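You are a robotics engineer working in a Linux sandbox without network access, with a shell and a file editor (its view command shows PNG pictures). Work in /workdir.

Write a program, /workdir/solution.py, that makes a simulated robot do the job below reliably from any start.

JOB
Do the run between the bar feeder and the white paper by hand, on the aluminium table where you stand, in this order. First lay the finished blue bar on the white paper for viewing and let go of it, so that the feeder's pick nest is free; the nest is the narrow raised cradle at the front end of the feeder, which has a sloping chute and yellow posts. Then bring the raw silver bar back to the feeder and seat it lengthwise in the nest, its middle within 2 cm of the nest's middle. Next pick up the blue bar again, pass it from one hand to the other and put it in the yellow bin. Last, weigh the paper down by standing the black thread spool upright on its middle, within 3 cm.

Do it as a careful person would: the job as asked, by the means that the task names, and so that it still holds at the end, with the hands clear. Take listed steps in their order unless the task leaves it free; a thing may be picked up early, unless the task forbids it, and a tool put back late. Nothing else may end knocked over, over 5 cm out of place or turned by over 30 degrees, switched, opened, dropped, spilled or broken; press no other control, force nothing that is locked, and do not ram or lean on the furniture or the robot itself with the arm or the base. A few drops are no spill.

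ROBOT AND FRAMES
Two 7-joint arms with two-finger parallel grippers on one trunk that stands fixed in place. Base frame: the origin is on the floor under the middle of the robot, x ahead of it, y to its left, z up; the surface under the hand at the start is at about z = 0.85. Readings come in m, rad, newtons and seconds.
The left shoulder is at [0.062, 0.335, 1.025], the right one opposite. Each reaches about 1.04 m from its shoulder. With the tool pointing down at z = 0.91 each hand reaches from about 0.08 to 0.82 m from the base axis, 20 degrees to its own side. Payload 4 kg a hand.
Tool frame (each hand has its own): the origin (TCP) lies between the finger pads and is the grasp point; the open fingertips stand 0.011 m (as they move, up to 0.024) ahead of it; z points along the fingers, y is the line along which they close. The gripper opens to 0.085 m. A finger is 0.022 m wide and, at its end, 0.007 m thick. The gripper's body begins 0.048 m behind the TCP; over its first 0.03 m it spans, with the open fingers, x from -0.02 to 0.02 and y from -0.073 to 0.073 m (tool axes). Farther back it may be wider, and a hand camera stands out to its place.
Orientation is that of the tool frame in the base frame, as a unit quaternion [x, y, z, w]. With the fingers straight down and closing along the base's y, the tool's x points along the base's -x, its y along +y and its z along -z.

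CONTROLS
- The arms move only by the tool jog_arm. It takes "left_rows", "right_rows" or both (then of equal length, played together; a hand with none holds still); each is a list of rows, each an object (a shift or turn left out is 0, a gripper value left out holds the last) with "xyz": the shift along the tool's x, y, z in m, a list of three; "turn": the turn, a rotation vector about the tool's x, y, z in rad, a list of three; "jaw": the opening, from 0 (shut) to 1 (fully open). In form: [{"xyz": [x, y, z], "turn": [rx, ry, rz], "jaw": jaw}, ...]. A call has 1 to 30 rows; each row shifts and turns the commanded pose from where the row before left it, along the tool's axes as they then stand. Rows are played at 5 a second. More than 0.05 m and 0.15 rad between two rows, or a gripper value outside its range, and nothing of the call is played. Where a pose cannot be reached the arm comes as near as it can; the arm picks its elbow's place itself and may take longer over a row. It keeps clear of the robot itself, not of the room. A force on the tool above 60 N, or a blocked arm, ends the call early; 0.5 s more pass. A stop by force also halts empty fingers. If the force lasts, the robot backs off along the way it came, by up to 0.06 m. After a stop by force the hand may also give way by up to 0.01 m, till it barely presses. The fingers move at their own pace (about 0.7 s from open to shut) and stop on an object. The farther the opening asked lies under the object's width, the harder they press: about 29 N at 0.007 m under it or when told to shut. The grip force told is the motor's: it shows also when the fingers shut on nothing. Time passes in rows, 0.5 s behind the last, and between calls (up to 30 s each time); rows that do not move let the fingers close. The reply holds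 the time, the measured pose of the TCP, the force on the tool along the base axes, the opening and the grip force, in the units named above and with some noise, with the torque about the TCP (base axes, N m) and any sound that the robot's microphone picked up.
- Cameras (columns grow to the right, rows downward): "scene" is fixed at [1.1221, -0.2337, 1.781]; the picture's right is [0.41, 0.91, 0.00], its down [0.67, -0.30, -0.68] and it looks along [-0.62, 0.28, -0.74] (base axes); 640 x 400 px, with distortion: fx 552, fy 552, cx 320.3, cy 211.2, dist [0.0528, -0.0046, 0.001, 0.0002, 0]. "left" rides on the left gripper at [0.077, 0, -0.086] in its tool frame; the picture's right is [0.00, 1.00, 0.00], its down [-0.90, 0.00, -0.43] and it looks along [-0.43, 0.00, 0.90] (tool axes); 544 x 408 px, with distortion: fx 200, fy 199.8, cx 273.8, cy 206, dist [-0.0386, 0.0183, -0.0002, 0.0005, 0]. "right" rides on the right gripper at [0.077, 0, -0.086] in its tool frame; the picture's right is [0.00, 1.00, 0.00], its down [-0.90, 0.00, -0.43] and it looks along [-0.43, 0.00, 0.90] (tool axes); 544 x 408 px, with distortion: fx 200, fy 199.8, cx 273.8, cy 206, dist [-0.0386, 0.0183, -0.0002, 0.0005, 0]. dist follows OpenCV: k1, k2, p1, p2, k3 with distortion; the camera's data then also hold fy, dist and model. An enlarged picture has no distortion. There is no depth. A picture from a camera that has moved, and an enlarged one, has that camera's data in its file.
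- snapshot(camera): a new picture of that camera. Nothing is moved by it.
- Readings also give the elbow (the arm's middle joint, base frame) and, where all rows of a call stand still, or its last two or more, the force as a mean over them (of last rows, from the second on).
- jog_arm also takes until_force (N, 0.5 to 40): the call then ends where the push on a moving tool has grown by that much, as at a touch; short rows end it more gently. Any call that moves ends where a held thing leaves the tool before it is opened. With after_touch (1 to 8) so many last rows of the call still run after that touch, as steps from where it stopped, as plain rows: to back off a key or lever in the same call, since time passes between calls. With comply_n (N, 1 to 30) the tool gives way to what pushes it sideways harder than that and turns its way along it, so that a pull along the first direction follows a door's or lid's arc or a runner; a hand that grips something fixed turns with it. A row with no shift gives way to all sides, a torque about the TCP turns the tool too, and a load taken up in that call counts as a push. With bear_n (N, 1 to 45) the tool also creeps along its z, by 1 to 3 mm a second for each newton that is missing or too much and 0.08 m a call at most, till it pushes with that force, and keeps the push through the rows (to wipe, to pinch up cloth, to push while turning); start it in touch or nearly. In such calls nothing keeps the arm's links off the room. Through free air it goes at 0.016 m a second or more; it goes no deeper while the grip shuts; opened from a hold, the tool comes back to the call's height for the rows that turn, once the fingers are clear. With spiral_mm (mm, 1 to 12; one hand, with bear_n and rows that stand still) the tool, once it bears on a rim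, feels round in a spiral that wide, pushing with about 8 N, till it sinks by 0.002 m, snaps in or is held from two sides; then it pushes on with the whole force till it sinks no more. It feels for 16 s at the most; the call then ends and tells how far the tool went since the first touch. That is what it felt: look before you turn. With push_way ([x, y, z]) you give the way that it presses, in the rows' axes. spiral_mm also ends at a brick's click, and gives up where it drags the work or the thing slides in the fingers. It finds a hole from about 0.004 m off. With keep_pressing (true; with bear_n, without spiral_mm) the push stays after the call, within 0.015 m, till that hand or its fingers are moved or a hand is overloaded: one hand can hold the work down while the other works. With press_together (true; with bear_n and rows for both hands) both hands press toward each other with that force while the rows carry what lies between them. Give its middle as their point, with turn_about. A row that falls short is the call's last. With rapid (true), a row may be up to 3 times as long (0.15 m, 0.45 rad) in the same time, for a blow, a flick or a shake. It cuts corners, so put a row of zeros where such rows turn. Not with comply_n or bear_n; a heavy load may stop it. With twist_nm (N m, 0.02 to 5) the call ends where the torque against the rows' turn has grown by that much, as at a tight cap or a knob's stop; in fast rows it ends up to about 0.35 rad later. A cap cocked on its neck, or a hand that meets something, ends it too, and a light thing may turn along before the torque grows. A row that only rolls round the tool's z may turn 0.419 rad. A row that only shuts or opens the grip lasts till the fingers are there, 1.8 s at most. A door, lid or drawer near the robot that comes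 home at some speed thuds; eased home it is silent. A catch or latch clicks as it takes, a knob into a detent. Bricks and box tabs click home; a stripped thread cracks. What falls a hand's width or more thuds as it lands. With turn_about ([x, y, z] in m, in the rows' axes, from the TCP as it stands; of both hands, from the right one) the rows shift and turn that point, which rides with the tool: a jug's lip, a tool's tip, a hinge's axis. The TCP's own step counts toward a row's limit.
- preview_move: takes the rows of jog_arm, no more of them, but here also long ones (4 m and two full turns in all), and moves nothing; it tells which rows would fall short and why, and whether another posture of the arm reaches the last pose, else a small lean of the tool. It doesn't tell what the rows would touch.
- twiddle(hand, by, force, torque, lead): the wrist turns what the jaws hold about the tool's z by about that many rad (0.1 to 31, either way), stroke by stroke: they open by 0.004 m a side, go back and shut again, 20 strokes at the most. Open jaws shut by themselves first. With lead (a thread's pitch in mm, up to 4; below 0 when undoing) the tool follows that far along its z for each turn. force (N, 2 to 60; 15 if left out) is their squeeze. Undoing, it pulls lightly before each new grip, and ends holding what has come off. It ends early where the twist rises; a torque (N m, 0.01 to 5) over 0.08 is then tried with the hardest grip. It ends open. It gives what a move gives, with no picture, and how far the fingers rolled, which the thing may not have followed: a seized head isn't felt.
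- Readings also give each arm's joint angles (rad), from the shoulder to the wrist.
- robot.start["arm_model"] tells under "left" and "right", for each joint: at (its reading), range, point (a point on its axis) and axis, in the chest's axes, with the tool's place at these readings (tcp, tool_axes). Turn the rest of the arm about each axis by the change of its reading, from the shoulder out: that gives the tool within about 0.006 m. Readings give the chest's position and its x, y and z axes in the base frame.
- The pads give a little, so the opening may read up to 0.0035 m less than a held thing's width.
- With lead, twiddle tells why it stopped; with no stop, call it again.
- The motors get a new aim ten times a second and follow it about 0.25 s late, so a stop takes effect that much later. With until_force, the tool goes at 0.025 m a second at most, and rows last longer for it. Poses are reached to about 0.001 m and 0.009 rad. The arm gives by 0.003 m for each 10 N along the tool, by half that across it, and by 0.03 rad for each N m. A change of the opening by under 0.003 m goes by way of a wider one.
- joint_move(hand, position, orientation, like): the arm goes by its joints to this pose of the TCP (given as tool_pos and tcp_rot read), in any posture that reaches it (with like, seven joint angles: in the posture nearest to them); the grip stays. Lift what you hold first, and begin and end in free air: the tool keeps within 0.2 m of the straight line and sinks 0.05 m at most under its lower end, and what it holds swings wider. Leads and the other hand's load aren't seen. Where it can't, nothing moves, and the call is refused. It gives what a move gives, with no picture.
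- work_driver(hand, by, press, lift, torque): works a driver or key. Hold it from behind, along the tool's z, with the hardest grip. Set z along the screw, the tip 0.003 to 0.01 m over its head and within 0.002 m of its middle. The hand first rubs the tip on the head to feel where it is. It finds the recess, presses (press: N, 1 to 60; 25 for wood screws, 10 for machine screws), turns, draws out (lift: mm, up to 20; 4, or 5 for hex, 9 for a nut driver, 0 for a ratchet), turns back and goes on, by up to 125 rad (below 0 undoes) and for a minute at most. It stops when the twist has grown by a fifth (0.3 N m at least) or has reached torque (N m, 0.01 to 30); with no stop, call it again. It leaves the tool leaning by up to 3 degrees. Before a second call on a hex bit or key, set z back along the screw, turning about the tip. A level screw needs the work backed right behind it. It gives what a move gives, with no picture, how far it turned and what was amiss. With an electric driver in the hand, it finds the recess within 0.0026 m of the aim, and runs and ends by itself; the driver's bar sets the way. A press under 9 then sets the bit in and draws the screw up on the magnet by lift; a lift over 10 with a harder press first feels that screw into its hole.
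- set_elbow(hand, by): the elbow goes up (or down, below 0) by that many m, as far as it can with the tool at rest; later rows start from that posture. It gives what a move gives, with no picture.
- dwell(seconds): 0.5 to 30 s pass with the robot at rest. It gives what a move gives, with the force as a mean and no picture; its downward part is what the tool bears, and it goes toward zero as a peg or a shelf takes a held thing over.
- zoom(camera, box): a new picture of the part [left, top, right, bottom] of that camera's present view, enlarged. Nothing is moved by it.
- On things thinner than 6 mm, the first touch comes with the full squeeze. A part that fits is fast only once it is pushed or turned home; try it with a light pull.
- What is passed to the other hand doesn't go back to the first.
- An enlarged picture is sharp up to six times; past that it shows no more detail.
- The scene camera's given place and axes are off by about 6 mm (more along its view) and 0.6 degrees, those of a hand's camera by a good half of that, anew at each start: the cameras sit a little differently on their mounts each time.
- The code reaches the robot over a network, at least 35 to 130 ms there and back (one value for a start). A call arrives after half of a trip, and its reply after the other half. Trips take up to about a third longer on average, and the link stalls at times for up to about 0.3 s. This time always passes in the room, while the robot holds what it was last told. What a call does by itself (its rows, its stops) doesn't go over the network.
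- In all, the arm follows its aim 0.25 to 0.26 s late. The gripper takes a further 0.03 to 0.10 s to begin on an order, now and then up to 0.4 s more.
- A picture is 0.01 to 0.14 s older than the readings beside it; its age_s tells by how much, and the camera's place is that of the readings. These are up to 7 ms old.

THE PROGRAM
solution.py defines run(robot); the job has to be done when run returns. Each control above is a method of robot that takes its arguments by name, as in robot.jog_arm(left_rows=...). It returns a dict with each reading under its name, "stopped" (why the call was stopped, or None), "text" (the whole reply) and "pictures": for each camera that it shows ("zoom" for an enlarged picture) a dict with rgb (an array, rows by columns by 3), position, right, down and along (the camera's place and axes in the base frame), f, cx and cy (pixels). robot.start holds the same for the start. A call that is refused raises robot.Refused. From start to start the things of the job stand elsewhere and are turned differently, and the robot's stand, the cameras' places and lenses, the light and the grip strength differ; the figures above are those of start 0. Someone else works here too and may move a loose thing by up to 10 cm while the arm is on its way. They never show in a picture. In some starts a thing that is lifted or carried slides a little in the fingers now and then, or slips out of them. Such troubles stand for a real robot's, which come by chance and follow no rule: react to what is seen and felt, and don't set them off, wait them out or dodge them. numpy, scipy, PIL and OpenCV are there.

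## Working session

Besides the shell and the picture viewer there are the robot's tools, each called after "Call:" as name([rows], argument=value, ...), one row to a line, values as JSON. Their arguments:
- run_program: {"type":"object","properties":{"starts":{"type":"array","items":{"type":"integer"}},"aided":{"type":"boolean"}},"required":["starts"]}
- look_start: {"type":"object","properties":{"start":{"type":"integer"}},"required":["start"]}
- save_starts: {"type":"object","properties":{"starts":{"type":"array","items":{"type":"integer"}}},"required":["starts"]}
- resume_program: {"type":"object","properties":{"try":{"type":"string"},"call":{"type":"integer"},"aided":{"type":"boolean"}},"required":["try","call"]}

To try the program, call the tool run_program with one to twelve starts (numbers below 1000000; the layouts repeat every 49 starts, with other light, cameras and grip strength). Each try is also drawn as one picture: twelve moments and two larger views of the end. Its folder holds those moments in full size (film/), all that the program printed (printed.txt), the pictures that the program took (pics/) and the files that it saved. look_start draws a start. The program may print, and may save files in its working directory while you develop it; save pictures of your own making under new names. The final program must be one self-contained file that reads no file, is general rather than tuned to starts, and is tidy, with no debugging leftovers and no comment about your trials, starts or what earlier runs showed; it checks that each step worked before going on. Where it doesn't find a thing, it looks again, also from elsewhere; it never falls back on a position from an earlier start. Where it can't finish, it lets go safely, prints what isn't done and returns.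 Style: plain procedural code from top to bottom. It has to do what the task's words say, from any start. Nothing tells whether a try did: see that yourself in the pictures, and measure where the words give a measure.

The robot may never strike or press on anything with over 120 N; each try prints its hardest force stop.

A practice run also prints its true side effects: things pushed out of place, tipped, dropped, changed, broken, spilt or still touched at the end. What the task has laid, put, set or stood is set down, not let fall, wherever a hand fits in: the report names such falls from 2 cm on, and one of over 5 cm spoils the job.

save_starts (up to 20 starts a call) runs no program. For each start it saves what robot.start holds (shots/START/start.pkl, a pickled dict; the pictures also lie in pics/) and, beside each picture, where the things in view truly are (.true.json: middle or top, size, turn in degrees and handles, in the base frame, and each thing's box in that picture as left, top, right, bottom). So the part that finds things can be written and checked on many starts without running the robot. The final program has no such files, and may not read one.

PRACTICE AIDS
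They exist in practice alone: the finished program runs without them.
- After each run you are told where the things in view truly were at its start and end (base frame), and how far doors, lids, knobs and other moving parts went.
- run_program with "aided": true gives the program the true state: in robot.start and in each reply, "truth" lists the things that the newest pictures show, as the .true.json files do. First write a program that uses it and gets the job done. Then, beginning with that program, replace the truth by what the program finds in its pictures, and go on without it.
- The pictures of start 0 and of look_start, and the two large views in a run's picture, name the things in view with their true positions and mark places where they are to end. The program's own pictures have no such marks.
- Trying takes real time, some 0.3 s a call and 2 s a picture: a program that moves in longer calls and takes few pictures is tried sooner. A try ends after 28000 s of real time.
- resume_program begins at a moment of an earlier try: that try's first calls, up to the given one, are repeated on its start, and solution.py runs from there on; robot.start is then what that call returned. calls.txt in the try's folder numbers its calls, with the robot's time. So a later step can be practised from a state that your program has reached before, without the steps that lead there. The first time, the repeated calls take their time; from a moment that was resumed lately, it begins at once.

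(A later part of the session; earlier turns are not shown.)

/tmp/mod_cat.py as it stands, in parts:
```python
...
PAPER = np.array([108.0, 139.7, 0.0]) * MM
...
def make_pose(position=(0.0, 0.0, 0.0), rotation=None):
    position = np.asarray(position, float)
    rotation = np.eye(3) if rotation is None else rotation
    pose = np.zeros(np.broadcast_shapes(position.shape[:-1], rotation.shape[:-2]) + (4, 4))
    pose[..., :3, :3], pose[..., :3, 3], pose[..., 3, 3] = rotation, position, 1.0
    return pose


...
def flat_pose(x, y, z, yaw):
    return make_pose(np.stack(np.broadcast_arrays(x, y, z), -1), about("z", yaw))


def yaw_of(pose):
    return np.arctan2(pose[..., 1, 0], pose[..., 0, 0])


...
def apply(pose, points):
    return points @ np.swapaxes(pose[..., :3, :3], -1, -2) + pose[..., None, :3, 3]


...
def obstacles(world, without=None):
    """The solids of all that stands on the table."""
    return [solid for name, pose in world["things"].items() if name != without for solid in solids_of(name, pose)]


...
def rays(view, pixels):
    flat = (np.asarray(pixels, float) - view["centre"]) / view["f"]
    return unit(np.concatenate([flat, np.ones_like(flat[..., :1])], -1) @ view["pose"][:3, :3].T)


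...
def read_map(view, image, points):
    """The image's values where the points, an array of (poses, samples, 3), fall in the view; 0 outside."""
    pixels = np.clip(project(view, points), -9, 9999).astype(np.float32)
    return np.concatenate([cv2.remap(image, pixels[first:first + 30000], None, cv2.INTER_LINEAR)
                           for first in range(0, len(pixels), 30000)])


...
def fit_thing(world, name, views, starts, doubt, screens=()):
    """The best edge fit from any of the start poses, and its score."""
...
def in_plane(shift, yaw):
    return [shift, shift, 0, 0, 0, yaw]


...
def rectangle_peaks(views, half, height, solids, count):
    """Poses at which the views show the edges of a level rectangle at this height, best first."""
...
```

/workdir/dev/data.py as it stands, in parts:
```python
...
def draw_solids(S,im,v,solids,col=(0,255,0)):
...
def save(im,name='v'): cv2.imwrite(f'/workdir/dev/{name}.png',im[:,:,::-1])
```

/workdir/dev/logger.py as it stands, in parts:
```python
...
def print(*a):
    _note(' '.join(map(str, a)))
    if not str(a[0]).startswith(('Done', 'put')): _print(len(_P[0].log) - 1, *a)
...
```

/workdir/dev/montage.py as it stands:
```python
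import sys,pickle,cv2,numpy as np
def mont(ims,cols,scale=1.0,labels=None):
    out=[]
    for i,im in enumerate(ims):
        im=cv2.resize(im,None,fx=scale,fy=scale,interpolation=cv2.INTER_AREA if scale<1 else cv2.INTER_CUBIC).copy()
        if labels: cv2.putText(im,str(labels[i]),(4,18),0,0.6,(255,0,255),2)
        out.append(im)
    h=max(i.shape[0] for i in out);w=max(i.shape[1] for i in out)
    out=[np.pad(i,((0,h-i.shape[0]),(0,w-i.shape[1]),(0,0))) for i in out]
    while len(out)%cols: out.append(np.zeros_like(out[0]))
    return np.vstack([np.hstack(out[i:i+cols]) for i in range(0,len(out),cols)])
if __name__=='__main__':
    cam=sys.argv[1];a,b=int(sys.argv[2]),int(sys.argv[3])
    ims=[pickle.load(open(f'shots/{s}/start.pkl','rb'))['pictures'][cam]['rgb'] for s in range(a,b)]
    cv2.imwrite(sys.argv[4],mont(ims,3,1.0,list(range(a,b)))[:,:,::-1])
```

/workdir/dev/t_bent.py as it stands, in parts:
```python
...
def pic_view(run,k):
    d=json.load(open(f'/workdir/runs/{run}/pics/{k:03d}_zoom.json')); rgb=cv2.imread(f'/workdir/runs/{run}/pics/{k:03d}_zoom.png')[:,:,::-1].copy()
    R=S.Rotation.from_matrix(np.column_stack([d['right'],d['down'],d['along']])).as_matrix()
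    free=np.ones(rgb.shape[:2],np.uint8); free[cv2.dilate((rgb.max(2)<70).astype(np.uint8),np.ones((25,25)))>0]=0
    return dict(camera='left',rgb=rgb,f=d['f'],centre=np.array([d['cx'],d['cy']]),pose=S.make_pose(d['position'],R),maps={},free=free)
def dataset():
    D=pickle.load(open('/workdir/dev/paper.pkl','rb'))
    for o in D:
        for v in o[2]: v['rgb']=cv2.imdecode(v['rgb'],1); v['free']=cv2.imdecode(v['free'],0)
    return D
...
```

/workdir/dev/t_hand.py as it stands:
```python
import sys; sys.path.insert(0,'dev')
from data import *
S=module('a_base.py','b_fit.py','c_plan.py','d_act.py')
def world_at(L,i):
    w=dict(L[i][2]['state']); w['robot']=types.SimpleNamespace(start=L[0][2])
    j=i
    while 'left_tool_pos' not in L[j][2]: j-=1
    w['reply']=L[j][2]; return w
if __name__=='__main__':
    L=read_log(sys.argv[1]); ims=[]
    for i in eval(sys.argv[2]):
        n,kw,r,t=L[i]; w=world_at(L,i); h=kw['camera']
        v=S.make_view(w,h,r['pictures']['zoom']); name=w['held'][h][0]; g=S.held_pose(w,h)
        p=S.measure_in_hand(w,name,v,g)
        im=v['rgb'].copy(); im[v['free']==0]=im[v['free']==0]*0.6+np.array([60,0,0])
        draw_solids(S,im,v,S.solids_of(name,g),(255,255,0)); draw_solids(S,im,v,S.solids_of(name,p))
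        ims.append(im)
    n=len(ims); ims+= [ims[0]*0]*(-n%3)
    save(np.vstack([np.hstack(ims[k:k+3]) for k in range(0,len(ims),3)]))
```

View /workdir/dev/v.png

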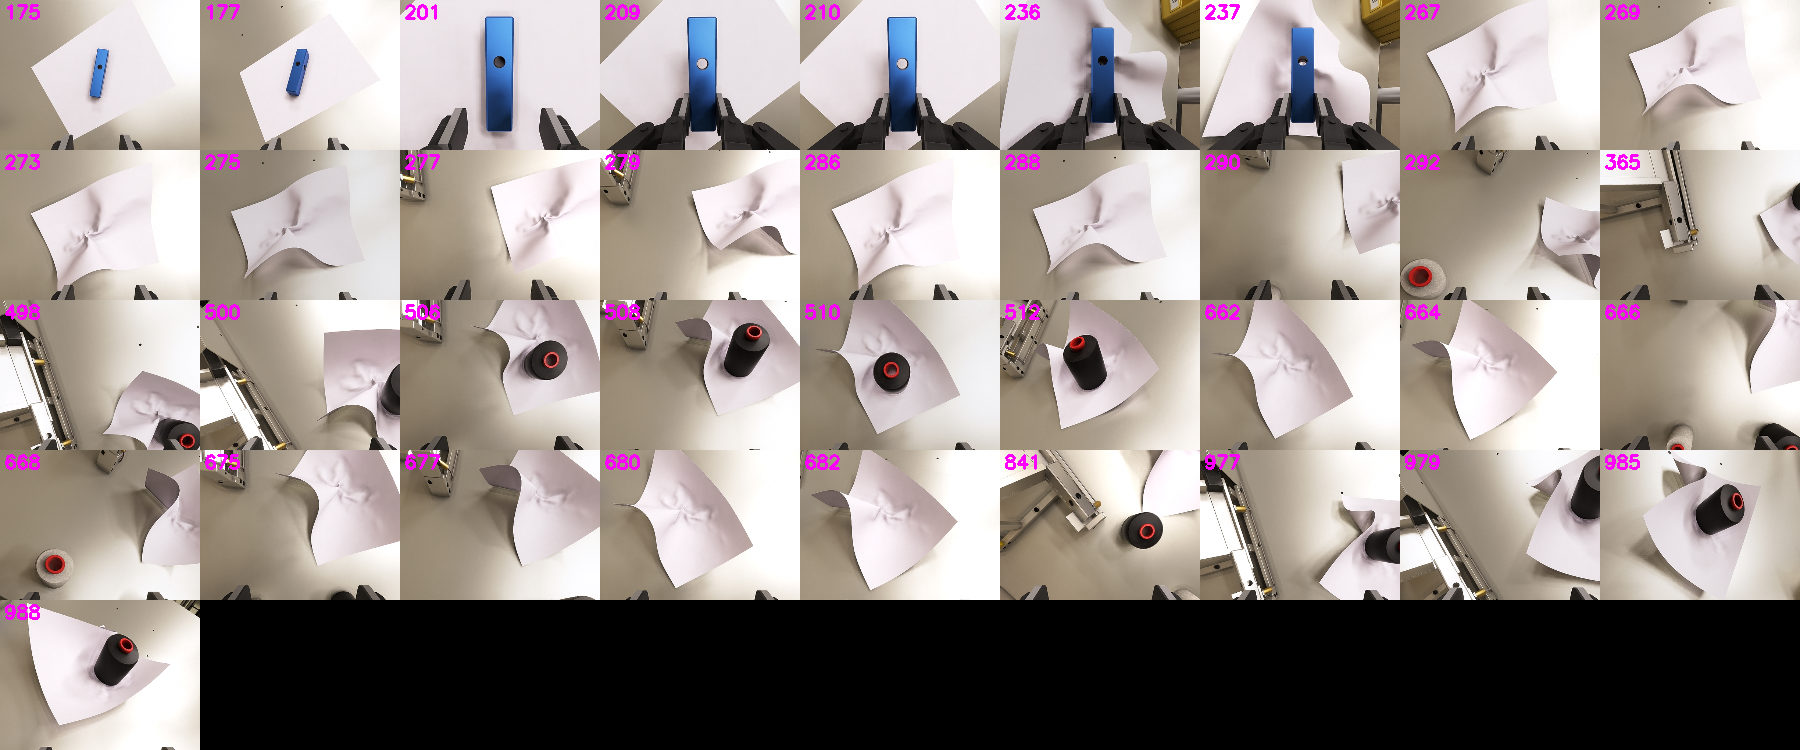

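```bash
cd /workdir && cat > dev/t_bent2.py <<'E'
import sys; sys.path.insert(0,'/workdir/dev')
from t_bent import *
MM=S.MM;PAPER=S.PAPER
DBG=[]
def bent_paper(views, guess):
    x, y = np.meshgrid(*[np.arange(-0.24, 0.24, 0.003)] * 2)
    local, size = np.dstack([x, y, 0 * x]), np.maximum(np.abs(x) / PAPER[0], np.abs(y) / PAPER[1])
    points=S.apply(guess, local); sheets=[]
    for view in views:
        labels = np.uint8([cv2.GC_FGD, cv2.GC_PR_FGD, cv2.GC_PR_BGD, cv2.GC_BGD])[np.digitize(size, [0.4, 1.0, 1.7])]
        labels[S.read_map(view, view["free"], points) == 0] = cv2.GC_BGD
        flat=S.read_map(view, view["rgb"], points)
        cv2.grabCut(flat, labels, None, None, None, 4, cv2.GC_INIT_WITH_MASK)
        sheets.append(labels % 2); DBG.append(np.where(labels[...,None]%2,flat,flat//2))
    sheet=np.min(sheets,0)
    _, parts = cv2.connectedComponents(cv2.morphologyEx(sheet,cv2.MORPH_OPEN,np.ones((5,5))))
    sheet = local[parts == parts[size.argmin()//len(x), size.argmin()%len(x)]]
    _, sides, angle = cv2.minAreaRect(np.float32(sheet[:, :2]))
    yaw=np.radians(angle+90*(sides[0]>sides[1]))
    return guess @ S.flat_pose(*sheet.mean(0), yaw), len(sheet)*0.003**2/(4*PAPER[0]*PAPER[1]), np.sort(sides)/2/PAPER[:2]
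if __name__=='__main__':
    run='027_start111'
    w={'things':{'feeder':S.flat_pose(0.72,0.2,0.926,0)}}
    vs=[pic_view(run,k) for k in (175,177)]
    g0=S.rectangle_peaks(vs,PAPER,S.TABLE,[],1)[0][0]; g0,sc=S.fit_thing({'things':{}},'paper',vs,[g0],S.in_plane(4*MM,0.03)); print(g0[:3,3],np.degrees(S.yaw_of(g0)),sc)
    g=g0
    for pair in [(175,177),(267,269),(273,275),(286,288),(510,512),(662,664),(680,682),(985,988),(296,294),(355,357),(290,292)]:
        vs=[pic_view(run,k) for k in pair]; t=time.time()
        gg=g
        if pair[0] in (296,355,290):
            way=S.rays(vs[0],[272,205]); e=vs[0]['pose'][:3,3]; gg=S.make_pose(e+way*(S.TABLE-e[2])/way[2])
        p,a,s=bent_paper(vs,gg); print(pair,np.round(p[:2,3],3),np.round(np.degrees(S.yaw_of(p))%180),round(a,2),np.round(s,2),round(time.time()-t,2))
        if pair[0] not in (296,355,290): g=p
    save(mont(DBG,8,1.3))
E
OMP_NUM_THREADS=1 python3 dev/t_bent2.py
```

```text
[ 0.6698465  -0.09765984  0.85      ] -0.3646406907023914 0.2916405442115747
(175, 177) [ 0.674 -0.103] 180.0 0.95 [1.01 1.02] 0.17
(267, 269) [ 0.722 -0.104] 22.0 0.71 [0.88 1.06] 0.29
(273, 275) [ 0.712 -0.103] 20.0 0.72 [0.89 1.  ] 0.29
(286, 288) [ 0.722 -0.11 ] 20.0 0.76 [0.96 1.08] 0.53
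(510, 512) [ 0.739 -0.156] 89.0 0.58 [0.82 0.87] 0.78
(662, 664) [ 0.701 -0.201] 92.0 0.85 [0.85 1.26] 0.49
(680, 682) [ 0.679 -0.192] 79.0 0.9 [0.99 1.38] 0.25
(985, 988) [ 0.662 -0.195] 21.0 0.29 [0.57 0.83] 0.45
(296, 294) [0.899 0.338] 90.0 3.71 [2.21 1.71] 0.16
(355, 357) [0.91  0.335] 90.0 3.69 [2.21 1.71] 0.19
(290, 292) [0.604 0.124] 0.0 0.31 [0.57 0.58] 0.91
```

View /workdir/dev/v.png

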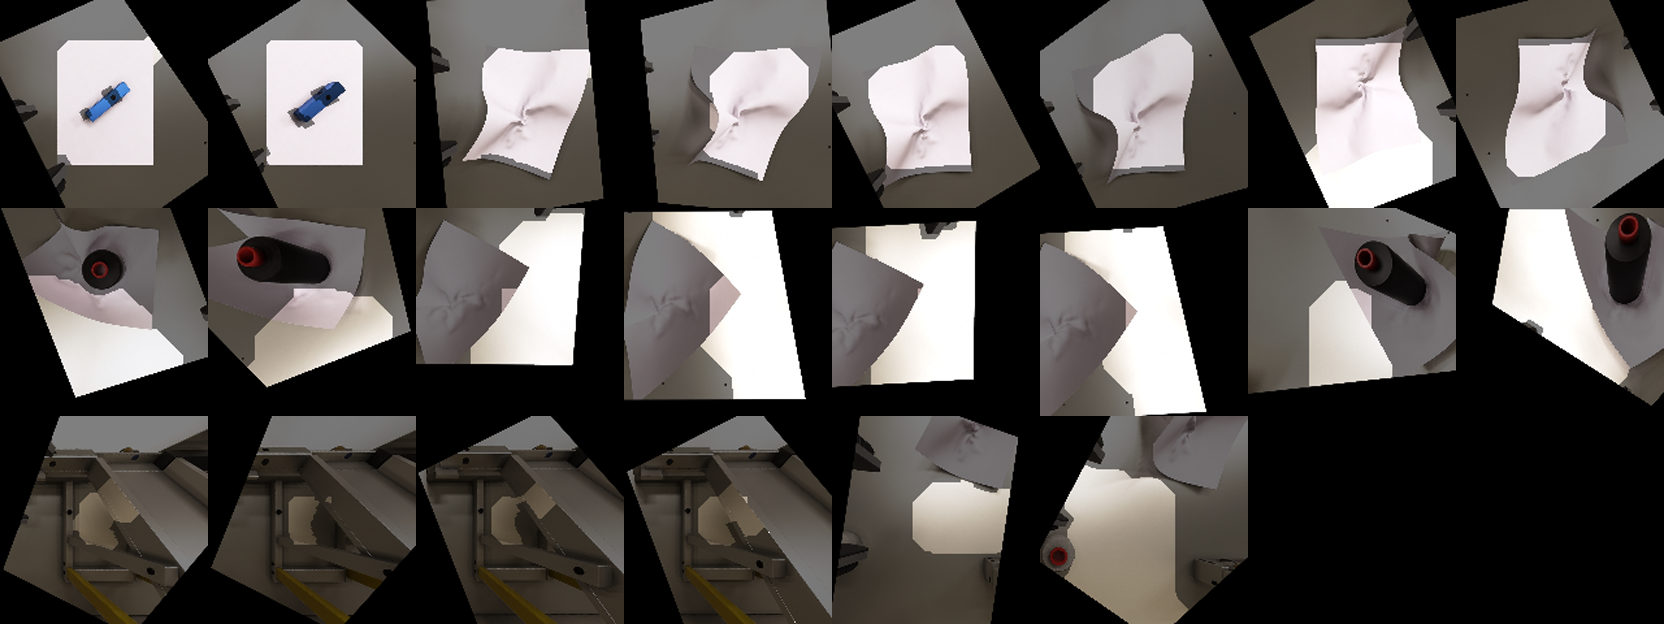

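```bash
cd /workdir && cat > dev/t_bent3.py <<'E'
import sys; sys.path.insert(0,'/workdir/dev')
from t_bent import *
MM=S.MM;PAPER=S.PAPER
D=dataset(); seen=set(); ims=[]
x, y = np.meshgrid(*[np.arange(-0.22, 0.22, 0.003)] * 2)
local, size = np.dstack([x, y, 0 * x]), np.maximum(np.abs(x) / PAPER[0], np.abs(y) / PAPER[1])
for run,i,vs,w,res,txt in D:
    if res is None or run in seen: continue
    seen.add(run); s=run[9:]+' '
    for v in vs[:1]:
        P=S.apply(res,local); f=S.read_map(v,v['free'],P)>0; c=S.read_map(v,cv2.GaussianBlur(v['rgb'],(0,0),1.5).astype(np.float32),P)
        t=np.log((c[...,2]+1)/(c[...,:2].mean(2)+1))*100
        a=f&(size<0.9); b=f&(size>1.1)&(c.min(2)<235); gl=f&(size>1.1)&(c.min(2)>=235)
        s+=' | paper %s light %s table %s glare %.2f %s'%(np.round(np.percentile(t[a],[2,50,98])),np.round(np.percentile(c.min(2)[a],[2,50,98])),np.round(np.percentile(t[b],[2,50,90,98])),gl.sum()/(f&(size>1.1)).sum(),np.round(np.percentile(t[gl],[2,50,98])) if gl.any() else '')
    print(s)
E
OMP_NUM_THREADS=1 python3 dev/t_bent3.py
```

```text
51  | paper [0. 1. 2.] light [149. 215. 219.] table [-13.  -7.  -1.  82.] glare 0.00 [-1. -1. -0.]
53  | paper [-4. -3. -3.] light [231. 239. 242.] table [-27. -21.  -7.  -6.] glare 0.28 [-5. -1.  0.]
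55  | paper [4. 6. 6.] light [166. 203. 206.] table [-87.  -6.   3.   4.] glare 0.00 
57  | paper [2. 3. 3.] light [196. 204. 207.] table [-13.  -2.  -0.   0.] glare 0.00 
61  | paper [-5. -5. -4.] light [197. 206. 210.] table [-23. -13.  -5.  -5.] glare 0.00 
62  | paper [-6. -5. -5.] light [205. 212. 215.] table [-22. -13.  -6.  -6.] glare 0.00 
64  | paper [1. 2. 2.] light [180. 188. 194.] table [-16.  -6.  -1.  -1.] glare 0.00 
66  | paper [-5. -4. -4.] light [213. 219. 223.] table [-116.  -19.   -6.   -5.] glare 0.18 [-5. -3. -3.]
67  | paper [-0.  0.  0.] light [227. 234. 237.] table [-16. -10.  -3.  -2.] glare 0.20 [-1. -1. -1.]
68  | paper [1. 1. 1.] light [192. 201. 205.] table [-19.  -9.   0.   1.] glare 0.00 
70  | paper [-2. -2. -1.] light [203. 209. 213.] table [-115.  -16.   -0.    0.] glare 0.00 
75  | paper [-2. -2. -2.] light [212. 221. 224.] table [-25. -13.  -4.  -3.] glare 0.14 [-3. -2. -2.]
56  | paper [3. 4. 4.] light [202. 242. 246.] table [-90.  -7.  -1.  86.] glare 0.22 [-0.  0.  1.]
57  | paper [2. 3. 3.] light [191. 198. 202.] table [-12.  -2.  -0.   0.] glare 0.00 
58  | paper [-4. -2. -0.] light [242. 250. 254.] table [-28. -24. -10.  -8.] glare 0.37 [-7.  0.  0.]
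60  | paper [-2. -1. -1.] light [194. 201. 204.] table [-23.  -6.  -0.  -0.] glare 0.00 
63  | paper [-3. -3. -3.] light [179. 186. 189.] table [-24. -13.  -3.  -3.] glare 0.00 
69  | paper [-0.  0.  1.] light [247. 255. 255.] table [-131.  -13.   -7.   13.] glare 0.35 [-4.  0.  0.]
71  | paper [1. 2. 2.] light [224. 230. 233.] table [-95.  -6.  -1.  -1.] glare 0.18 [-1. -1. -0.]
72  | paper [-1. -0.  0.] light [199. 207. 212.] table [-98. -13.  -0.   0.] glare 0.00 
73  | paper [-7. -6. -6.] light [183. 189. 192.] table [-23. -14.  -7.  66.] glare 0.00 
74  | paper [1. 2. 2.] light [230. 237. 241.] table [-17.  -8.  -2.  -1.] glare 0.28 [-1.  0.  0.]
75  | paper [-2. -2. -2.] light [203. 211. 215.] table [-25. -11.  -3.  -2.] glare 0.00 
76  | paper [4. 5. 5.] light [220. 227. 230.] table [-11.  -5.   2.  15.] glare 0.25 [2. 3. 4.]
142  | paper [-0.  0.  0.] light [254. 255. 255.] table [-25. -15. -10.  -8.] glare 0.45 [-7.  0.  0.]
191  | paper [-6. -6. -6.] light [222. 227. 230.] table [-26. -15.  -9.  -7.] glare 0.15 [-6. -4. -4.]
49  | paper [6. 6. 6.] light [228. 234. 238.] table [-82.  -6.   3.  85.] glare 0.27 [1. 2. 4.]
50  | paper [-0.  0.  1.] light [204. 209. 213.] table [-24. -14.   1.  77.] glare 0.00 
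52  | paper [1. 2. 2.] light [219. 221. 223.] table [-22.  -8.   1.   1.] glare 0.00 
54  | paper [0. 0. 1.] light [191. 197. 200.] table [-61.  -9.  -2.  86.] glare 0.00 
59  | paper [-0.  0.  0.] light [254. 255. 255.] table [-213.  -11.   -1.    0.] glare 0.46 [-0.  0.  1.]
65  | paper [-4. -3. -3.] light [215. 222. 225.] table [-83. -14.  -6.  -5.] glare 0.03 [-5. -4. -4.]
80  | paper [-3. -2. -2.] light [203. 208. 211.] table [-108.  -10.   -2.   -2.] glare 0.00 
81  | paper [-2. -1. -0.] light [186. 194. 197.] table [-27. -16.  -1.   1.] glare 0.00 
82  | paper [-2. -2. -2.] light [213. 220. 224.] table [-19. -13.  -5.  -3.] glare 0.08 [-3. -2. -2.]
93  | paper [-0.  0.  1.] light [200. 205. 208.] table [-20.  -8.   0.   0.] glare 0.00 
101  | paper [4. 5. 5.] light [211. 214. 217.] table [-25.  -0.   3.   4.] glare 0.00 
103  | paper [2. 2. 3.] light [237. 244. 247.] table [-53. -12.  -2.  79.] glare 0.19 [-2. -0.  0.]
108  | paper [1. 1. 2.] light [201. 209. 212.] table [-116.  -12.    0.    1.] glare 0.00 
122  | paper [-20. -17. -16.] light [190. 199. 203.] table [-45. -32. -11.  47.] glare 0.00 
240  | paper [-1. -0.  0.] light [200. 205. 208.] table [-15.  -6.  -3.  -3.] glare 0.00 
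83  | paper [1. 2. 2.] light [216. 222. 225.] table [-12.  -6.  -1.  -0.] glare 0.15 [-0.  0.  1.]
84  | paper [1. 1. 2.] light [215. 220. 224.] table [-13.  -4.   0.   1.] glare 0.11 [0. 1. 1.]
85  | paper [-0. -0.  0.] light [202. 207. 213.] table [-19.  -9.  -1.  -0.] glare 0.00 
86  | paper [-1. -0.  0.] light [209. 221. 224.] table [-127.  -14.   -2.   59.] glare 0.02 [0. 0. 1.]
87  | paper [0. 0. 1.] light [193. 200. 203.] table [-18.  -9.   0.   0.] glare 0.00 
88  | paper [1. 1. 2.] light [210. 218. 221.] table [-17.  -9.  -1.  -0.] glare 0.13 [0. 0. 1.]
99  | paper [-0.  0.  0.] light [229. 234. 237.] table [-15.  -5.  -3.  86.] glare 0.34 [-3. -2. -1.]
```

```bash
cd /workdir && cat > dev/t_bent4.py <<'E'
import sys; sys.path.insert(0,'/workdir/dev')
from t_bent import *
MM=S.MM;PAPER=S.PAPER
run='027_start111'; ims=[]
for pair in [(175,177),(267,269),(273,275),(286,288),(510,512),(662,664),(680,682),(985,988),(277,279),(290,292),(296,294),(355,357),(666,668),(498,500),(363,365)]:
    vs=[pic_view(run,k) for k in pair]; t=time.time()
    pk=S.rectangle_peaks(vs,PAPER,S.TABLE,[],3); t=time.time()-t
    p,sc=S.fit_thing({'things':{}},'paper',vs,[pk[0][0]],S.in_plane(4*MM,0.03))
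    print(pair,[(np.round(p[:2,3],3).tolist(),int(np.degrees(S.yaw_of(p))),round(s,3)) for p,s in pk[:2]],'fine',np.round(p[:2,3],3),round(sc,2),round(t,1))
    im=vs[0]['rgb'].copy(); draw_solids(S,im,vs[0],[(pk[0][0],PAPER,0.)]); ims.append(im)
save(mont(ims,5,0.6))
D=dataset(); sc=[]
for run,i,vs,w,res,txt in D[::4]:
    if res is None: continue
    pk=S.rectangle_peaks(vs,PAPER,S.TABLE,S.obstacles(w),2)
    sc.append((round(pk[0][1],3),int(np.linalg.norm((pk[0][0]-res)[:2,3])*1000),round(pk[1][1],3)))
print(sorted(sc))
E
OMP_NUM_THREADS=1 python3 dev/t_bent4.py
```

```text
(175, 177) [([0.674, -0.1], 0, np.float64(0.285)), ([0.67, -0.216], 49, np.float64(0.082))] fine [ 0.67  -0.098] 0.29 2.2
(267, 269) [([0.642, 0.04], 87, np.float64(0.092)), ([0.722, -0.212], 174, np.float64(0.088))] fine [0.645 0.04 ] 0.08 2.2
(273, 275) [([0.722, -0.124], 87, np.float64(0.097)), ([0.658, 0.048], 84, np.float64(0.089))] fine [ 0.722 -0.118] 0.09 2.0
(286, 288) [([0.65, 0.052], 84, np.float64(0.103)), ([0.718, -0.12], 87, np.float64(0.091))] fine [0.65  0.044] 0.09 1.7
(510, 512) [([0.71, -0.008], 115, np.float64(0.071)), ([0.606, -0.088], 0, np.float64(0.057))] fine [ 0.706 -0.004] 0.16 1.6
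(662, 664) [([0.622, 0.068], 177, np.float64(0.092)), ([0.834, 0.072], 0, np.float64(0.084))] fine [0.623 0.062] 0.08 1.7
(680, 682) [([0.622, 0.072], 177, np.float64(0.088)), ([0.834, 0.072], 0, np.float64(0.082))] fine [0.624 0.085] 0.11 1.9
(985, 988) [([0.746, -0.028], 65, np.float64(0.07)), ([0.61, -0.356], 71, np.float64(0.069))] fine [ 0.747 -0.022] 0.13 1.8
(277, 279) [([0.678, -0.064], 15, np.float64(0.081)), ([0.794, 0.064], 3, np.float64(0.08))] fine [ 0.689 -0.077] 0.11 2.2
(290, 292) [([0.67, -0.028], 12, np.float64(0.078)), ([0.574, 0.26], 87, np.float64(0.065))] fine [ 0.67  -0.027] 0.07 1.8
(296, 294) [([0.946, 0.436], 28, np.float64(0.063)), ([0.818, 0.368], 24, np.float64(0.061))] fine [0.953 0.429] 0.04 1.8
(355, 357) [([0.826, 0.308], 155, np.float64(0.056)), ([0.95, 0.528], 77, np.float64(0.047))] fine [0.819 0.296] 0.13 1.7
(666, 668) [([0.73, -0.008], 108, np.float64(0.073)), ([0.554, 0.284], 96, np.float64(0.066))] fine [ 0.735 -0.014] 0.13 1.7
(498, 500) [([0.85, -0.04], 74, np.float64(0.084)), ([0.762, 0.036], 49, np.float64(0.063))] fine [ 0.862 -0.034] 0.09 1.8
(363, 365) [([0.726, 0.048], 80, np.float64(0.068)), ([0.802, 0.28], 158, np.float64(0.067))] fine [0.723 0.055] 0.04 1.9
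[(np.float64(0.15), 1, np.float64(0.077)), (np.float64(0.172), 2, np.float64(0.097)), (np.float64(0.173), 1, np.float64(0.105)), (np.float64(0.183), 3, np.float64(0.061)), (np.float64(0.198), 0, np.float64(0.065)), (np.float64(0.199), 1, np.float64(0.107)), (np.float64(0.206), 2, np.float64(0.082)), (np.float64(0.217), 2, np.float64(0.084)), (np.float64(0.218), 0, np.float64(0.052)), (np.float64(0.221), 1, np.float64(0.064)), (np.float64(0.224), 0, np.float64(0.059)), (np.float64(0.226), 2, np.float64(0.11)), (np.float64(0.243), 2, np.float64(0.098)), (np.float64(0.249), 1, np.float64(0.097)), (np.float64(0.253), 3, np.float64(0.105)), (np.float64(0.256), 2, np.float64(0.097)), (np.float64(0.26), 2, np.float64(0.058)), (np.float64(0.265), 2, np.float64(0.054)), (np.float64(0.269), 2, np.float64(0.102)), (np.float64(0.273), 2, np.float64(0.085)), (np.float64(0.277), 1, np.float64(0.089)), (np.float64(0.287), 1, np.float64(0.078)), (np.float64(0.291), 2, np.float64(0.07)), (np.float64(0.292), 3, np.float64(0.079)), (np.float64(0.295), 0, np.float64(0.087)), (np.float64(0.298), 1, np.float64(0.073)), (np.float64(0.303), 1, np.float64(0.105)), (np.float64(0.308), 2, np.float64(0.073)), (np.float64(0.31), 0, np.float64(0.081)), (np.float64(0.31), 2, np.float64(0.066)), (np.float64(0.31), 2, np.float64(0.07)), (np.float64(0.311), 1, np.float64(0.078)), (np.float64(0.313), 2, np.float64(0.102)), (np.float64(0.314), 3, np.float64(0.073)), (np.float64(0.318), 1, np.float64(0.105)), (np.float64(0.318), 1, np.float64(0.105)), (np.float64(0.32), 0, np.float64(0.081)), (np.float64(0.32), 3, np.float64(0.072)), (np.float64(0.321), 1, np.float64(0.067)), (np.float64(0.324), 1, np.float64(0.075)), (np.float64(0.326), 1, np.float64(0.107)), (np.float64(0.327), 0, np.float64(0.077)), (np.float64(0.33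), 2, np.float64(0.116)), (np.float64(0.332), 1, np.float64(0.094)), (np.float64(0.333), 0, np.float64(0.102)), (np.float64(0.333), 1, np.float64(0.08)), (np.float64(0.334), 2, np.float64(0.076)), (np.float64(0.336), 0, np.float64(0.092)), (np.float64(0.339), 1, np.float64(0.094)), (np.float64(0.34), 1, np.float64(0.078)), (np.float64(0.342), 1, np.float64(0.091)), (np.float64(0.344), 1, np.float64(0.091)), (np.float64(0.346), 1, np.float64(0.1)), (np.float64(0.346), 1, np.float64(0.106)), (np.float64(0.346), 2, np.float64(0.106)), (np.float64(0.351), 0, np.float64(0.095)), (np.float64(0.353), 2, np.float64(0.108))]
```

View /workdir/dev/v.png

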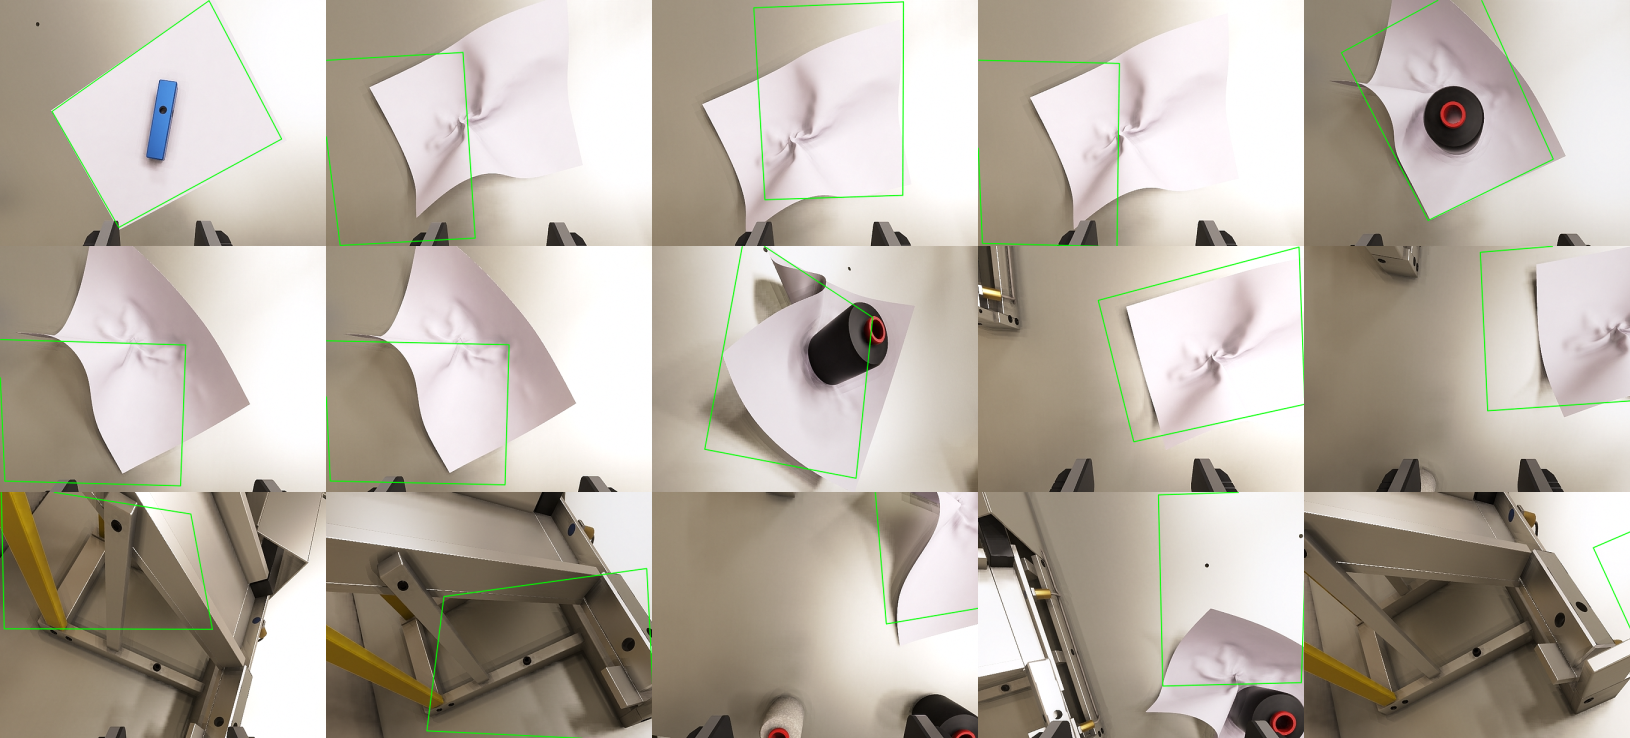

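```bash
cd /workdir && cat > dev/t_bent5.py <<'E'
import sys; sys.path.insert(0,'/workdir/dev')
from t_bent import *
MM=S.MM;PAPER=S.PAPER;apply=S.apply;read_map=S.read_map
DBG=[];ST=[None]
def creased_paper(views, guess):
    x, y = np.meshgrid(*[np.arange(-0.24, 0.24, 3 * MM)] * 2)
    flat, size = np.dstack([x, y, 0 * x]), np.maximum(np.abs(x) / PAPER[0], np.abs(y) / PAPER[1])
    points, sheet = apply(guess, flat), np.ones(x.shape, np.uint8)
    for view in views:
        labels = np.uint8([cv2.GC_FGD, cv2.GC_PR_FGD, cv2.GC_PR_BGD, cv2.GC_BGD])[np.digitize(size, [0.4, 1.0, 1.7])]
        labels[read_map(view, view["free"], points) == 0] = cv2.GC_BGD
        rgb=read_map(view, view["rgb"], points)
        if MODE:
            c=cv2.GaussianBlur(rgb.astype(np.float32),(0,0),0.7)+1
            rgb2=np.uint8(np.clip(np.dstack([c[...,1],128+600*np.log(c[...,2]/c[...,1]),128+600*np.log(c[...,0]/c[...,1])]),0,255))
        cv2.grabCut(rgb2 if MODE else rgb, labels, None, None, None, 4, cv2.GC_INIT_WITH_MASK)
        sheet &= labels
    DBG.append(np.where(sheet[...,None],rgb,rgb//2))
    sheet = cv2.morphologyEx(sheet, cv2.MORPH_OPEN, np.ones((7, 7)))
    sheet = np.float32(flat[sheet > 0, :2])
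    if len(sheet)<10: ST[0]=(0,); return None
    _, sides, angle = cv2.minAreaRect(sheet)
    a=len(sheet)*0.003**2/(4*PAPER[0]*PAPER[1]); s=np.sort(sides)/2/PAPER[:2]; ST[0]=(round(a,2),np.round(s,2))
    if a<0.6 or np.any(np.abs(s-0.97)>0.17): return None
    return guess @ S.flat_pose(*sheet.mean(0), 0.0, np.radians(angle+90*(sides[0]>sides[1])))
run='027_start111'
D=dataset()
for MODE in (0,1):
  for pair,g in [((267,269),(0.67,-0.098,0)),((273,275),(0.67,-0.098,0)),((286,288),(0.72,-0.1,20)),((510,512),(0.71,-0.01,115)),((662,664),(0.7,-0.02,115)),((680,682),(0.7,-0.02,115)),((985,988),(0.73,-0.03,65)),((296,294),(.9,.34,0)),((290,292),(.6,.124,0))]:
    vs=[pic_view(run,k) for k in pair]
    p=creased_paper(vs,S.flat_pose(g[0],g[1],S.TABLE,np.radians(g[2]))); print(pair,p is not None and (np.round(p[:2,3],3),np.round(np.degrees(S.yaw_of(p))%180)),ST[0])
  rng=np.random.default_rng(0); errs=[]; keep=len(DBG)
  for r,i,vs,w,res,txt in D[::3]:
    if res is None: continue
    a=rng.uniform(0,7); g=res@S.flat_pose(0.04*np.cos(a),0.04*np.sin(a),0.,rng.uniform(-.3,.3))
    p=creased_paper(vs,g); errs.append(-1 if p is None else int(np.linalg.norm((p-res)[:2,3])*1000))
  del DBG[keep:]
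  print(sorted(errs))
save(mont(DBG,9,1.2))
E
OMP_NUM_THREADS=1 python3 dev/t_bent5.py
```

```text
(267, 269) (array([ 0.721, -0.104]), np.float64(22.0)) (np.float64(0.73), array([0.89, 1.06]))
(273, 275) (array([ 0.712, -0.102]), np.float64(18.0)) (np.float64(0.73), array([0.93, 1.02]))
(286, 288) (array([ 0.714, -0.102]), np.float64(20.0)) (np.float64(0.69), array([0.86, 0.98]))
(510, 512) False (0,)
(662, 664) (array([ 0.708, -0.021]), np.float64(115.0)) (np.float64(0.81), array([0.96, 1.1 ]))
(680, 682) (array([ 0.707, -0.021]), np.float64(120.0)) (np.float64(0.79), array([0.97, 1.08]))
(985, 988) False (np.float64(0.25), array([0.58, 0.54]))
(296, 294) False (np.float64(0.1), array([0.28, 0.39]))
(290, 292) False (np.float64(0.24), array([0.5 , 0.49]))
[-1, -1, -1, -1, -1, -1, -1, -1, -1, -1, -1, -1, -1, -1, -1, -1, -1, -1, -1, -1, -1, -1, -1, -1, -1, 0, 0, 0, 0, 0, 0, 0, 0, 0, 0, 0, 0, 0, 0, 0, 0, 0, 0, 0, 0, 0, 0, 1, 1, 1, 1, 1, 1, 1, 1, 1, 1, 1, 1, 1, 2, 2, 2, 3, 3, 3, 4, 4, 4, 4, 8, 24, 25, 39, 48]
(267, 269) (array([ 0.704, -0.104]), np.float64(17.0)) (np.float64(0.87), array([1.03, 1.06]))
(273, 275) (array([ 0.699, -0.109]), np.float64(1.0)) (np.float64(0.86), array([1.1, 1. ]))
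(286, 288) (array([ 0.709, -0.112]), np.float64(18.0)) (np.float64(0.78), array([1.09, 1.02]))
(510, 512) False (0,)
(662, 664) (array([ 0.704, -0.021]), np.float64(115.0)) (np.float64(0.79), array([0.96, 1.1 ]))
(680, 682) (array([ 0.705, -0.02 ]), np.float64(120.0)) (np.float64(0.79), array([0.97, 1.09]))
(985, 988) False (np.float64(0.34), array([0.64, 0.7 ]))
(296, 294) False (np.float64(0.1), array([0.28, 0.39]))
(290, 292) (array([0.544, 0.124]), np.float64(90.0)) (np.float64(0.74), array([1.07, 0.85]))
[-1, -1, -1, -1, -1, -1, -1, -1, -1, -1, -1, -1, -1, -1, -1, -1, -1, -1, -1, -1, -1, -1, -1, -1, -1, -1, -1, -1, -1, -1, -1, -1, 0, 0, 0, 0, 0, 0, 0, 0, 0, 0, 0, 0, 0, 0, 0, 0, 0, 0, 0, 0, 0, 0, 0, 0, 0, 0, 0, 0, 1, 1, 1, 1, 1, 2, 2, 3, 5, 6, 7, 9, 9, 10, 48]
```

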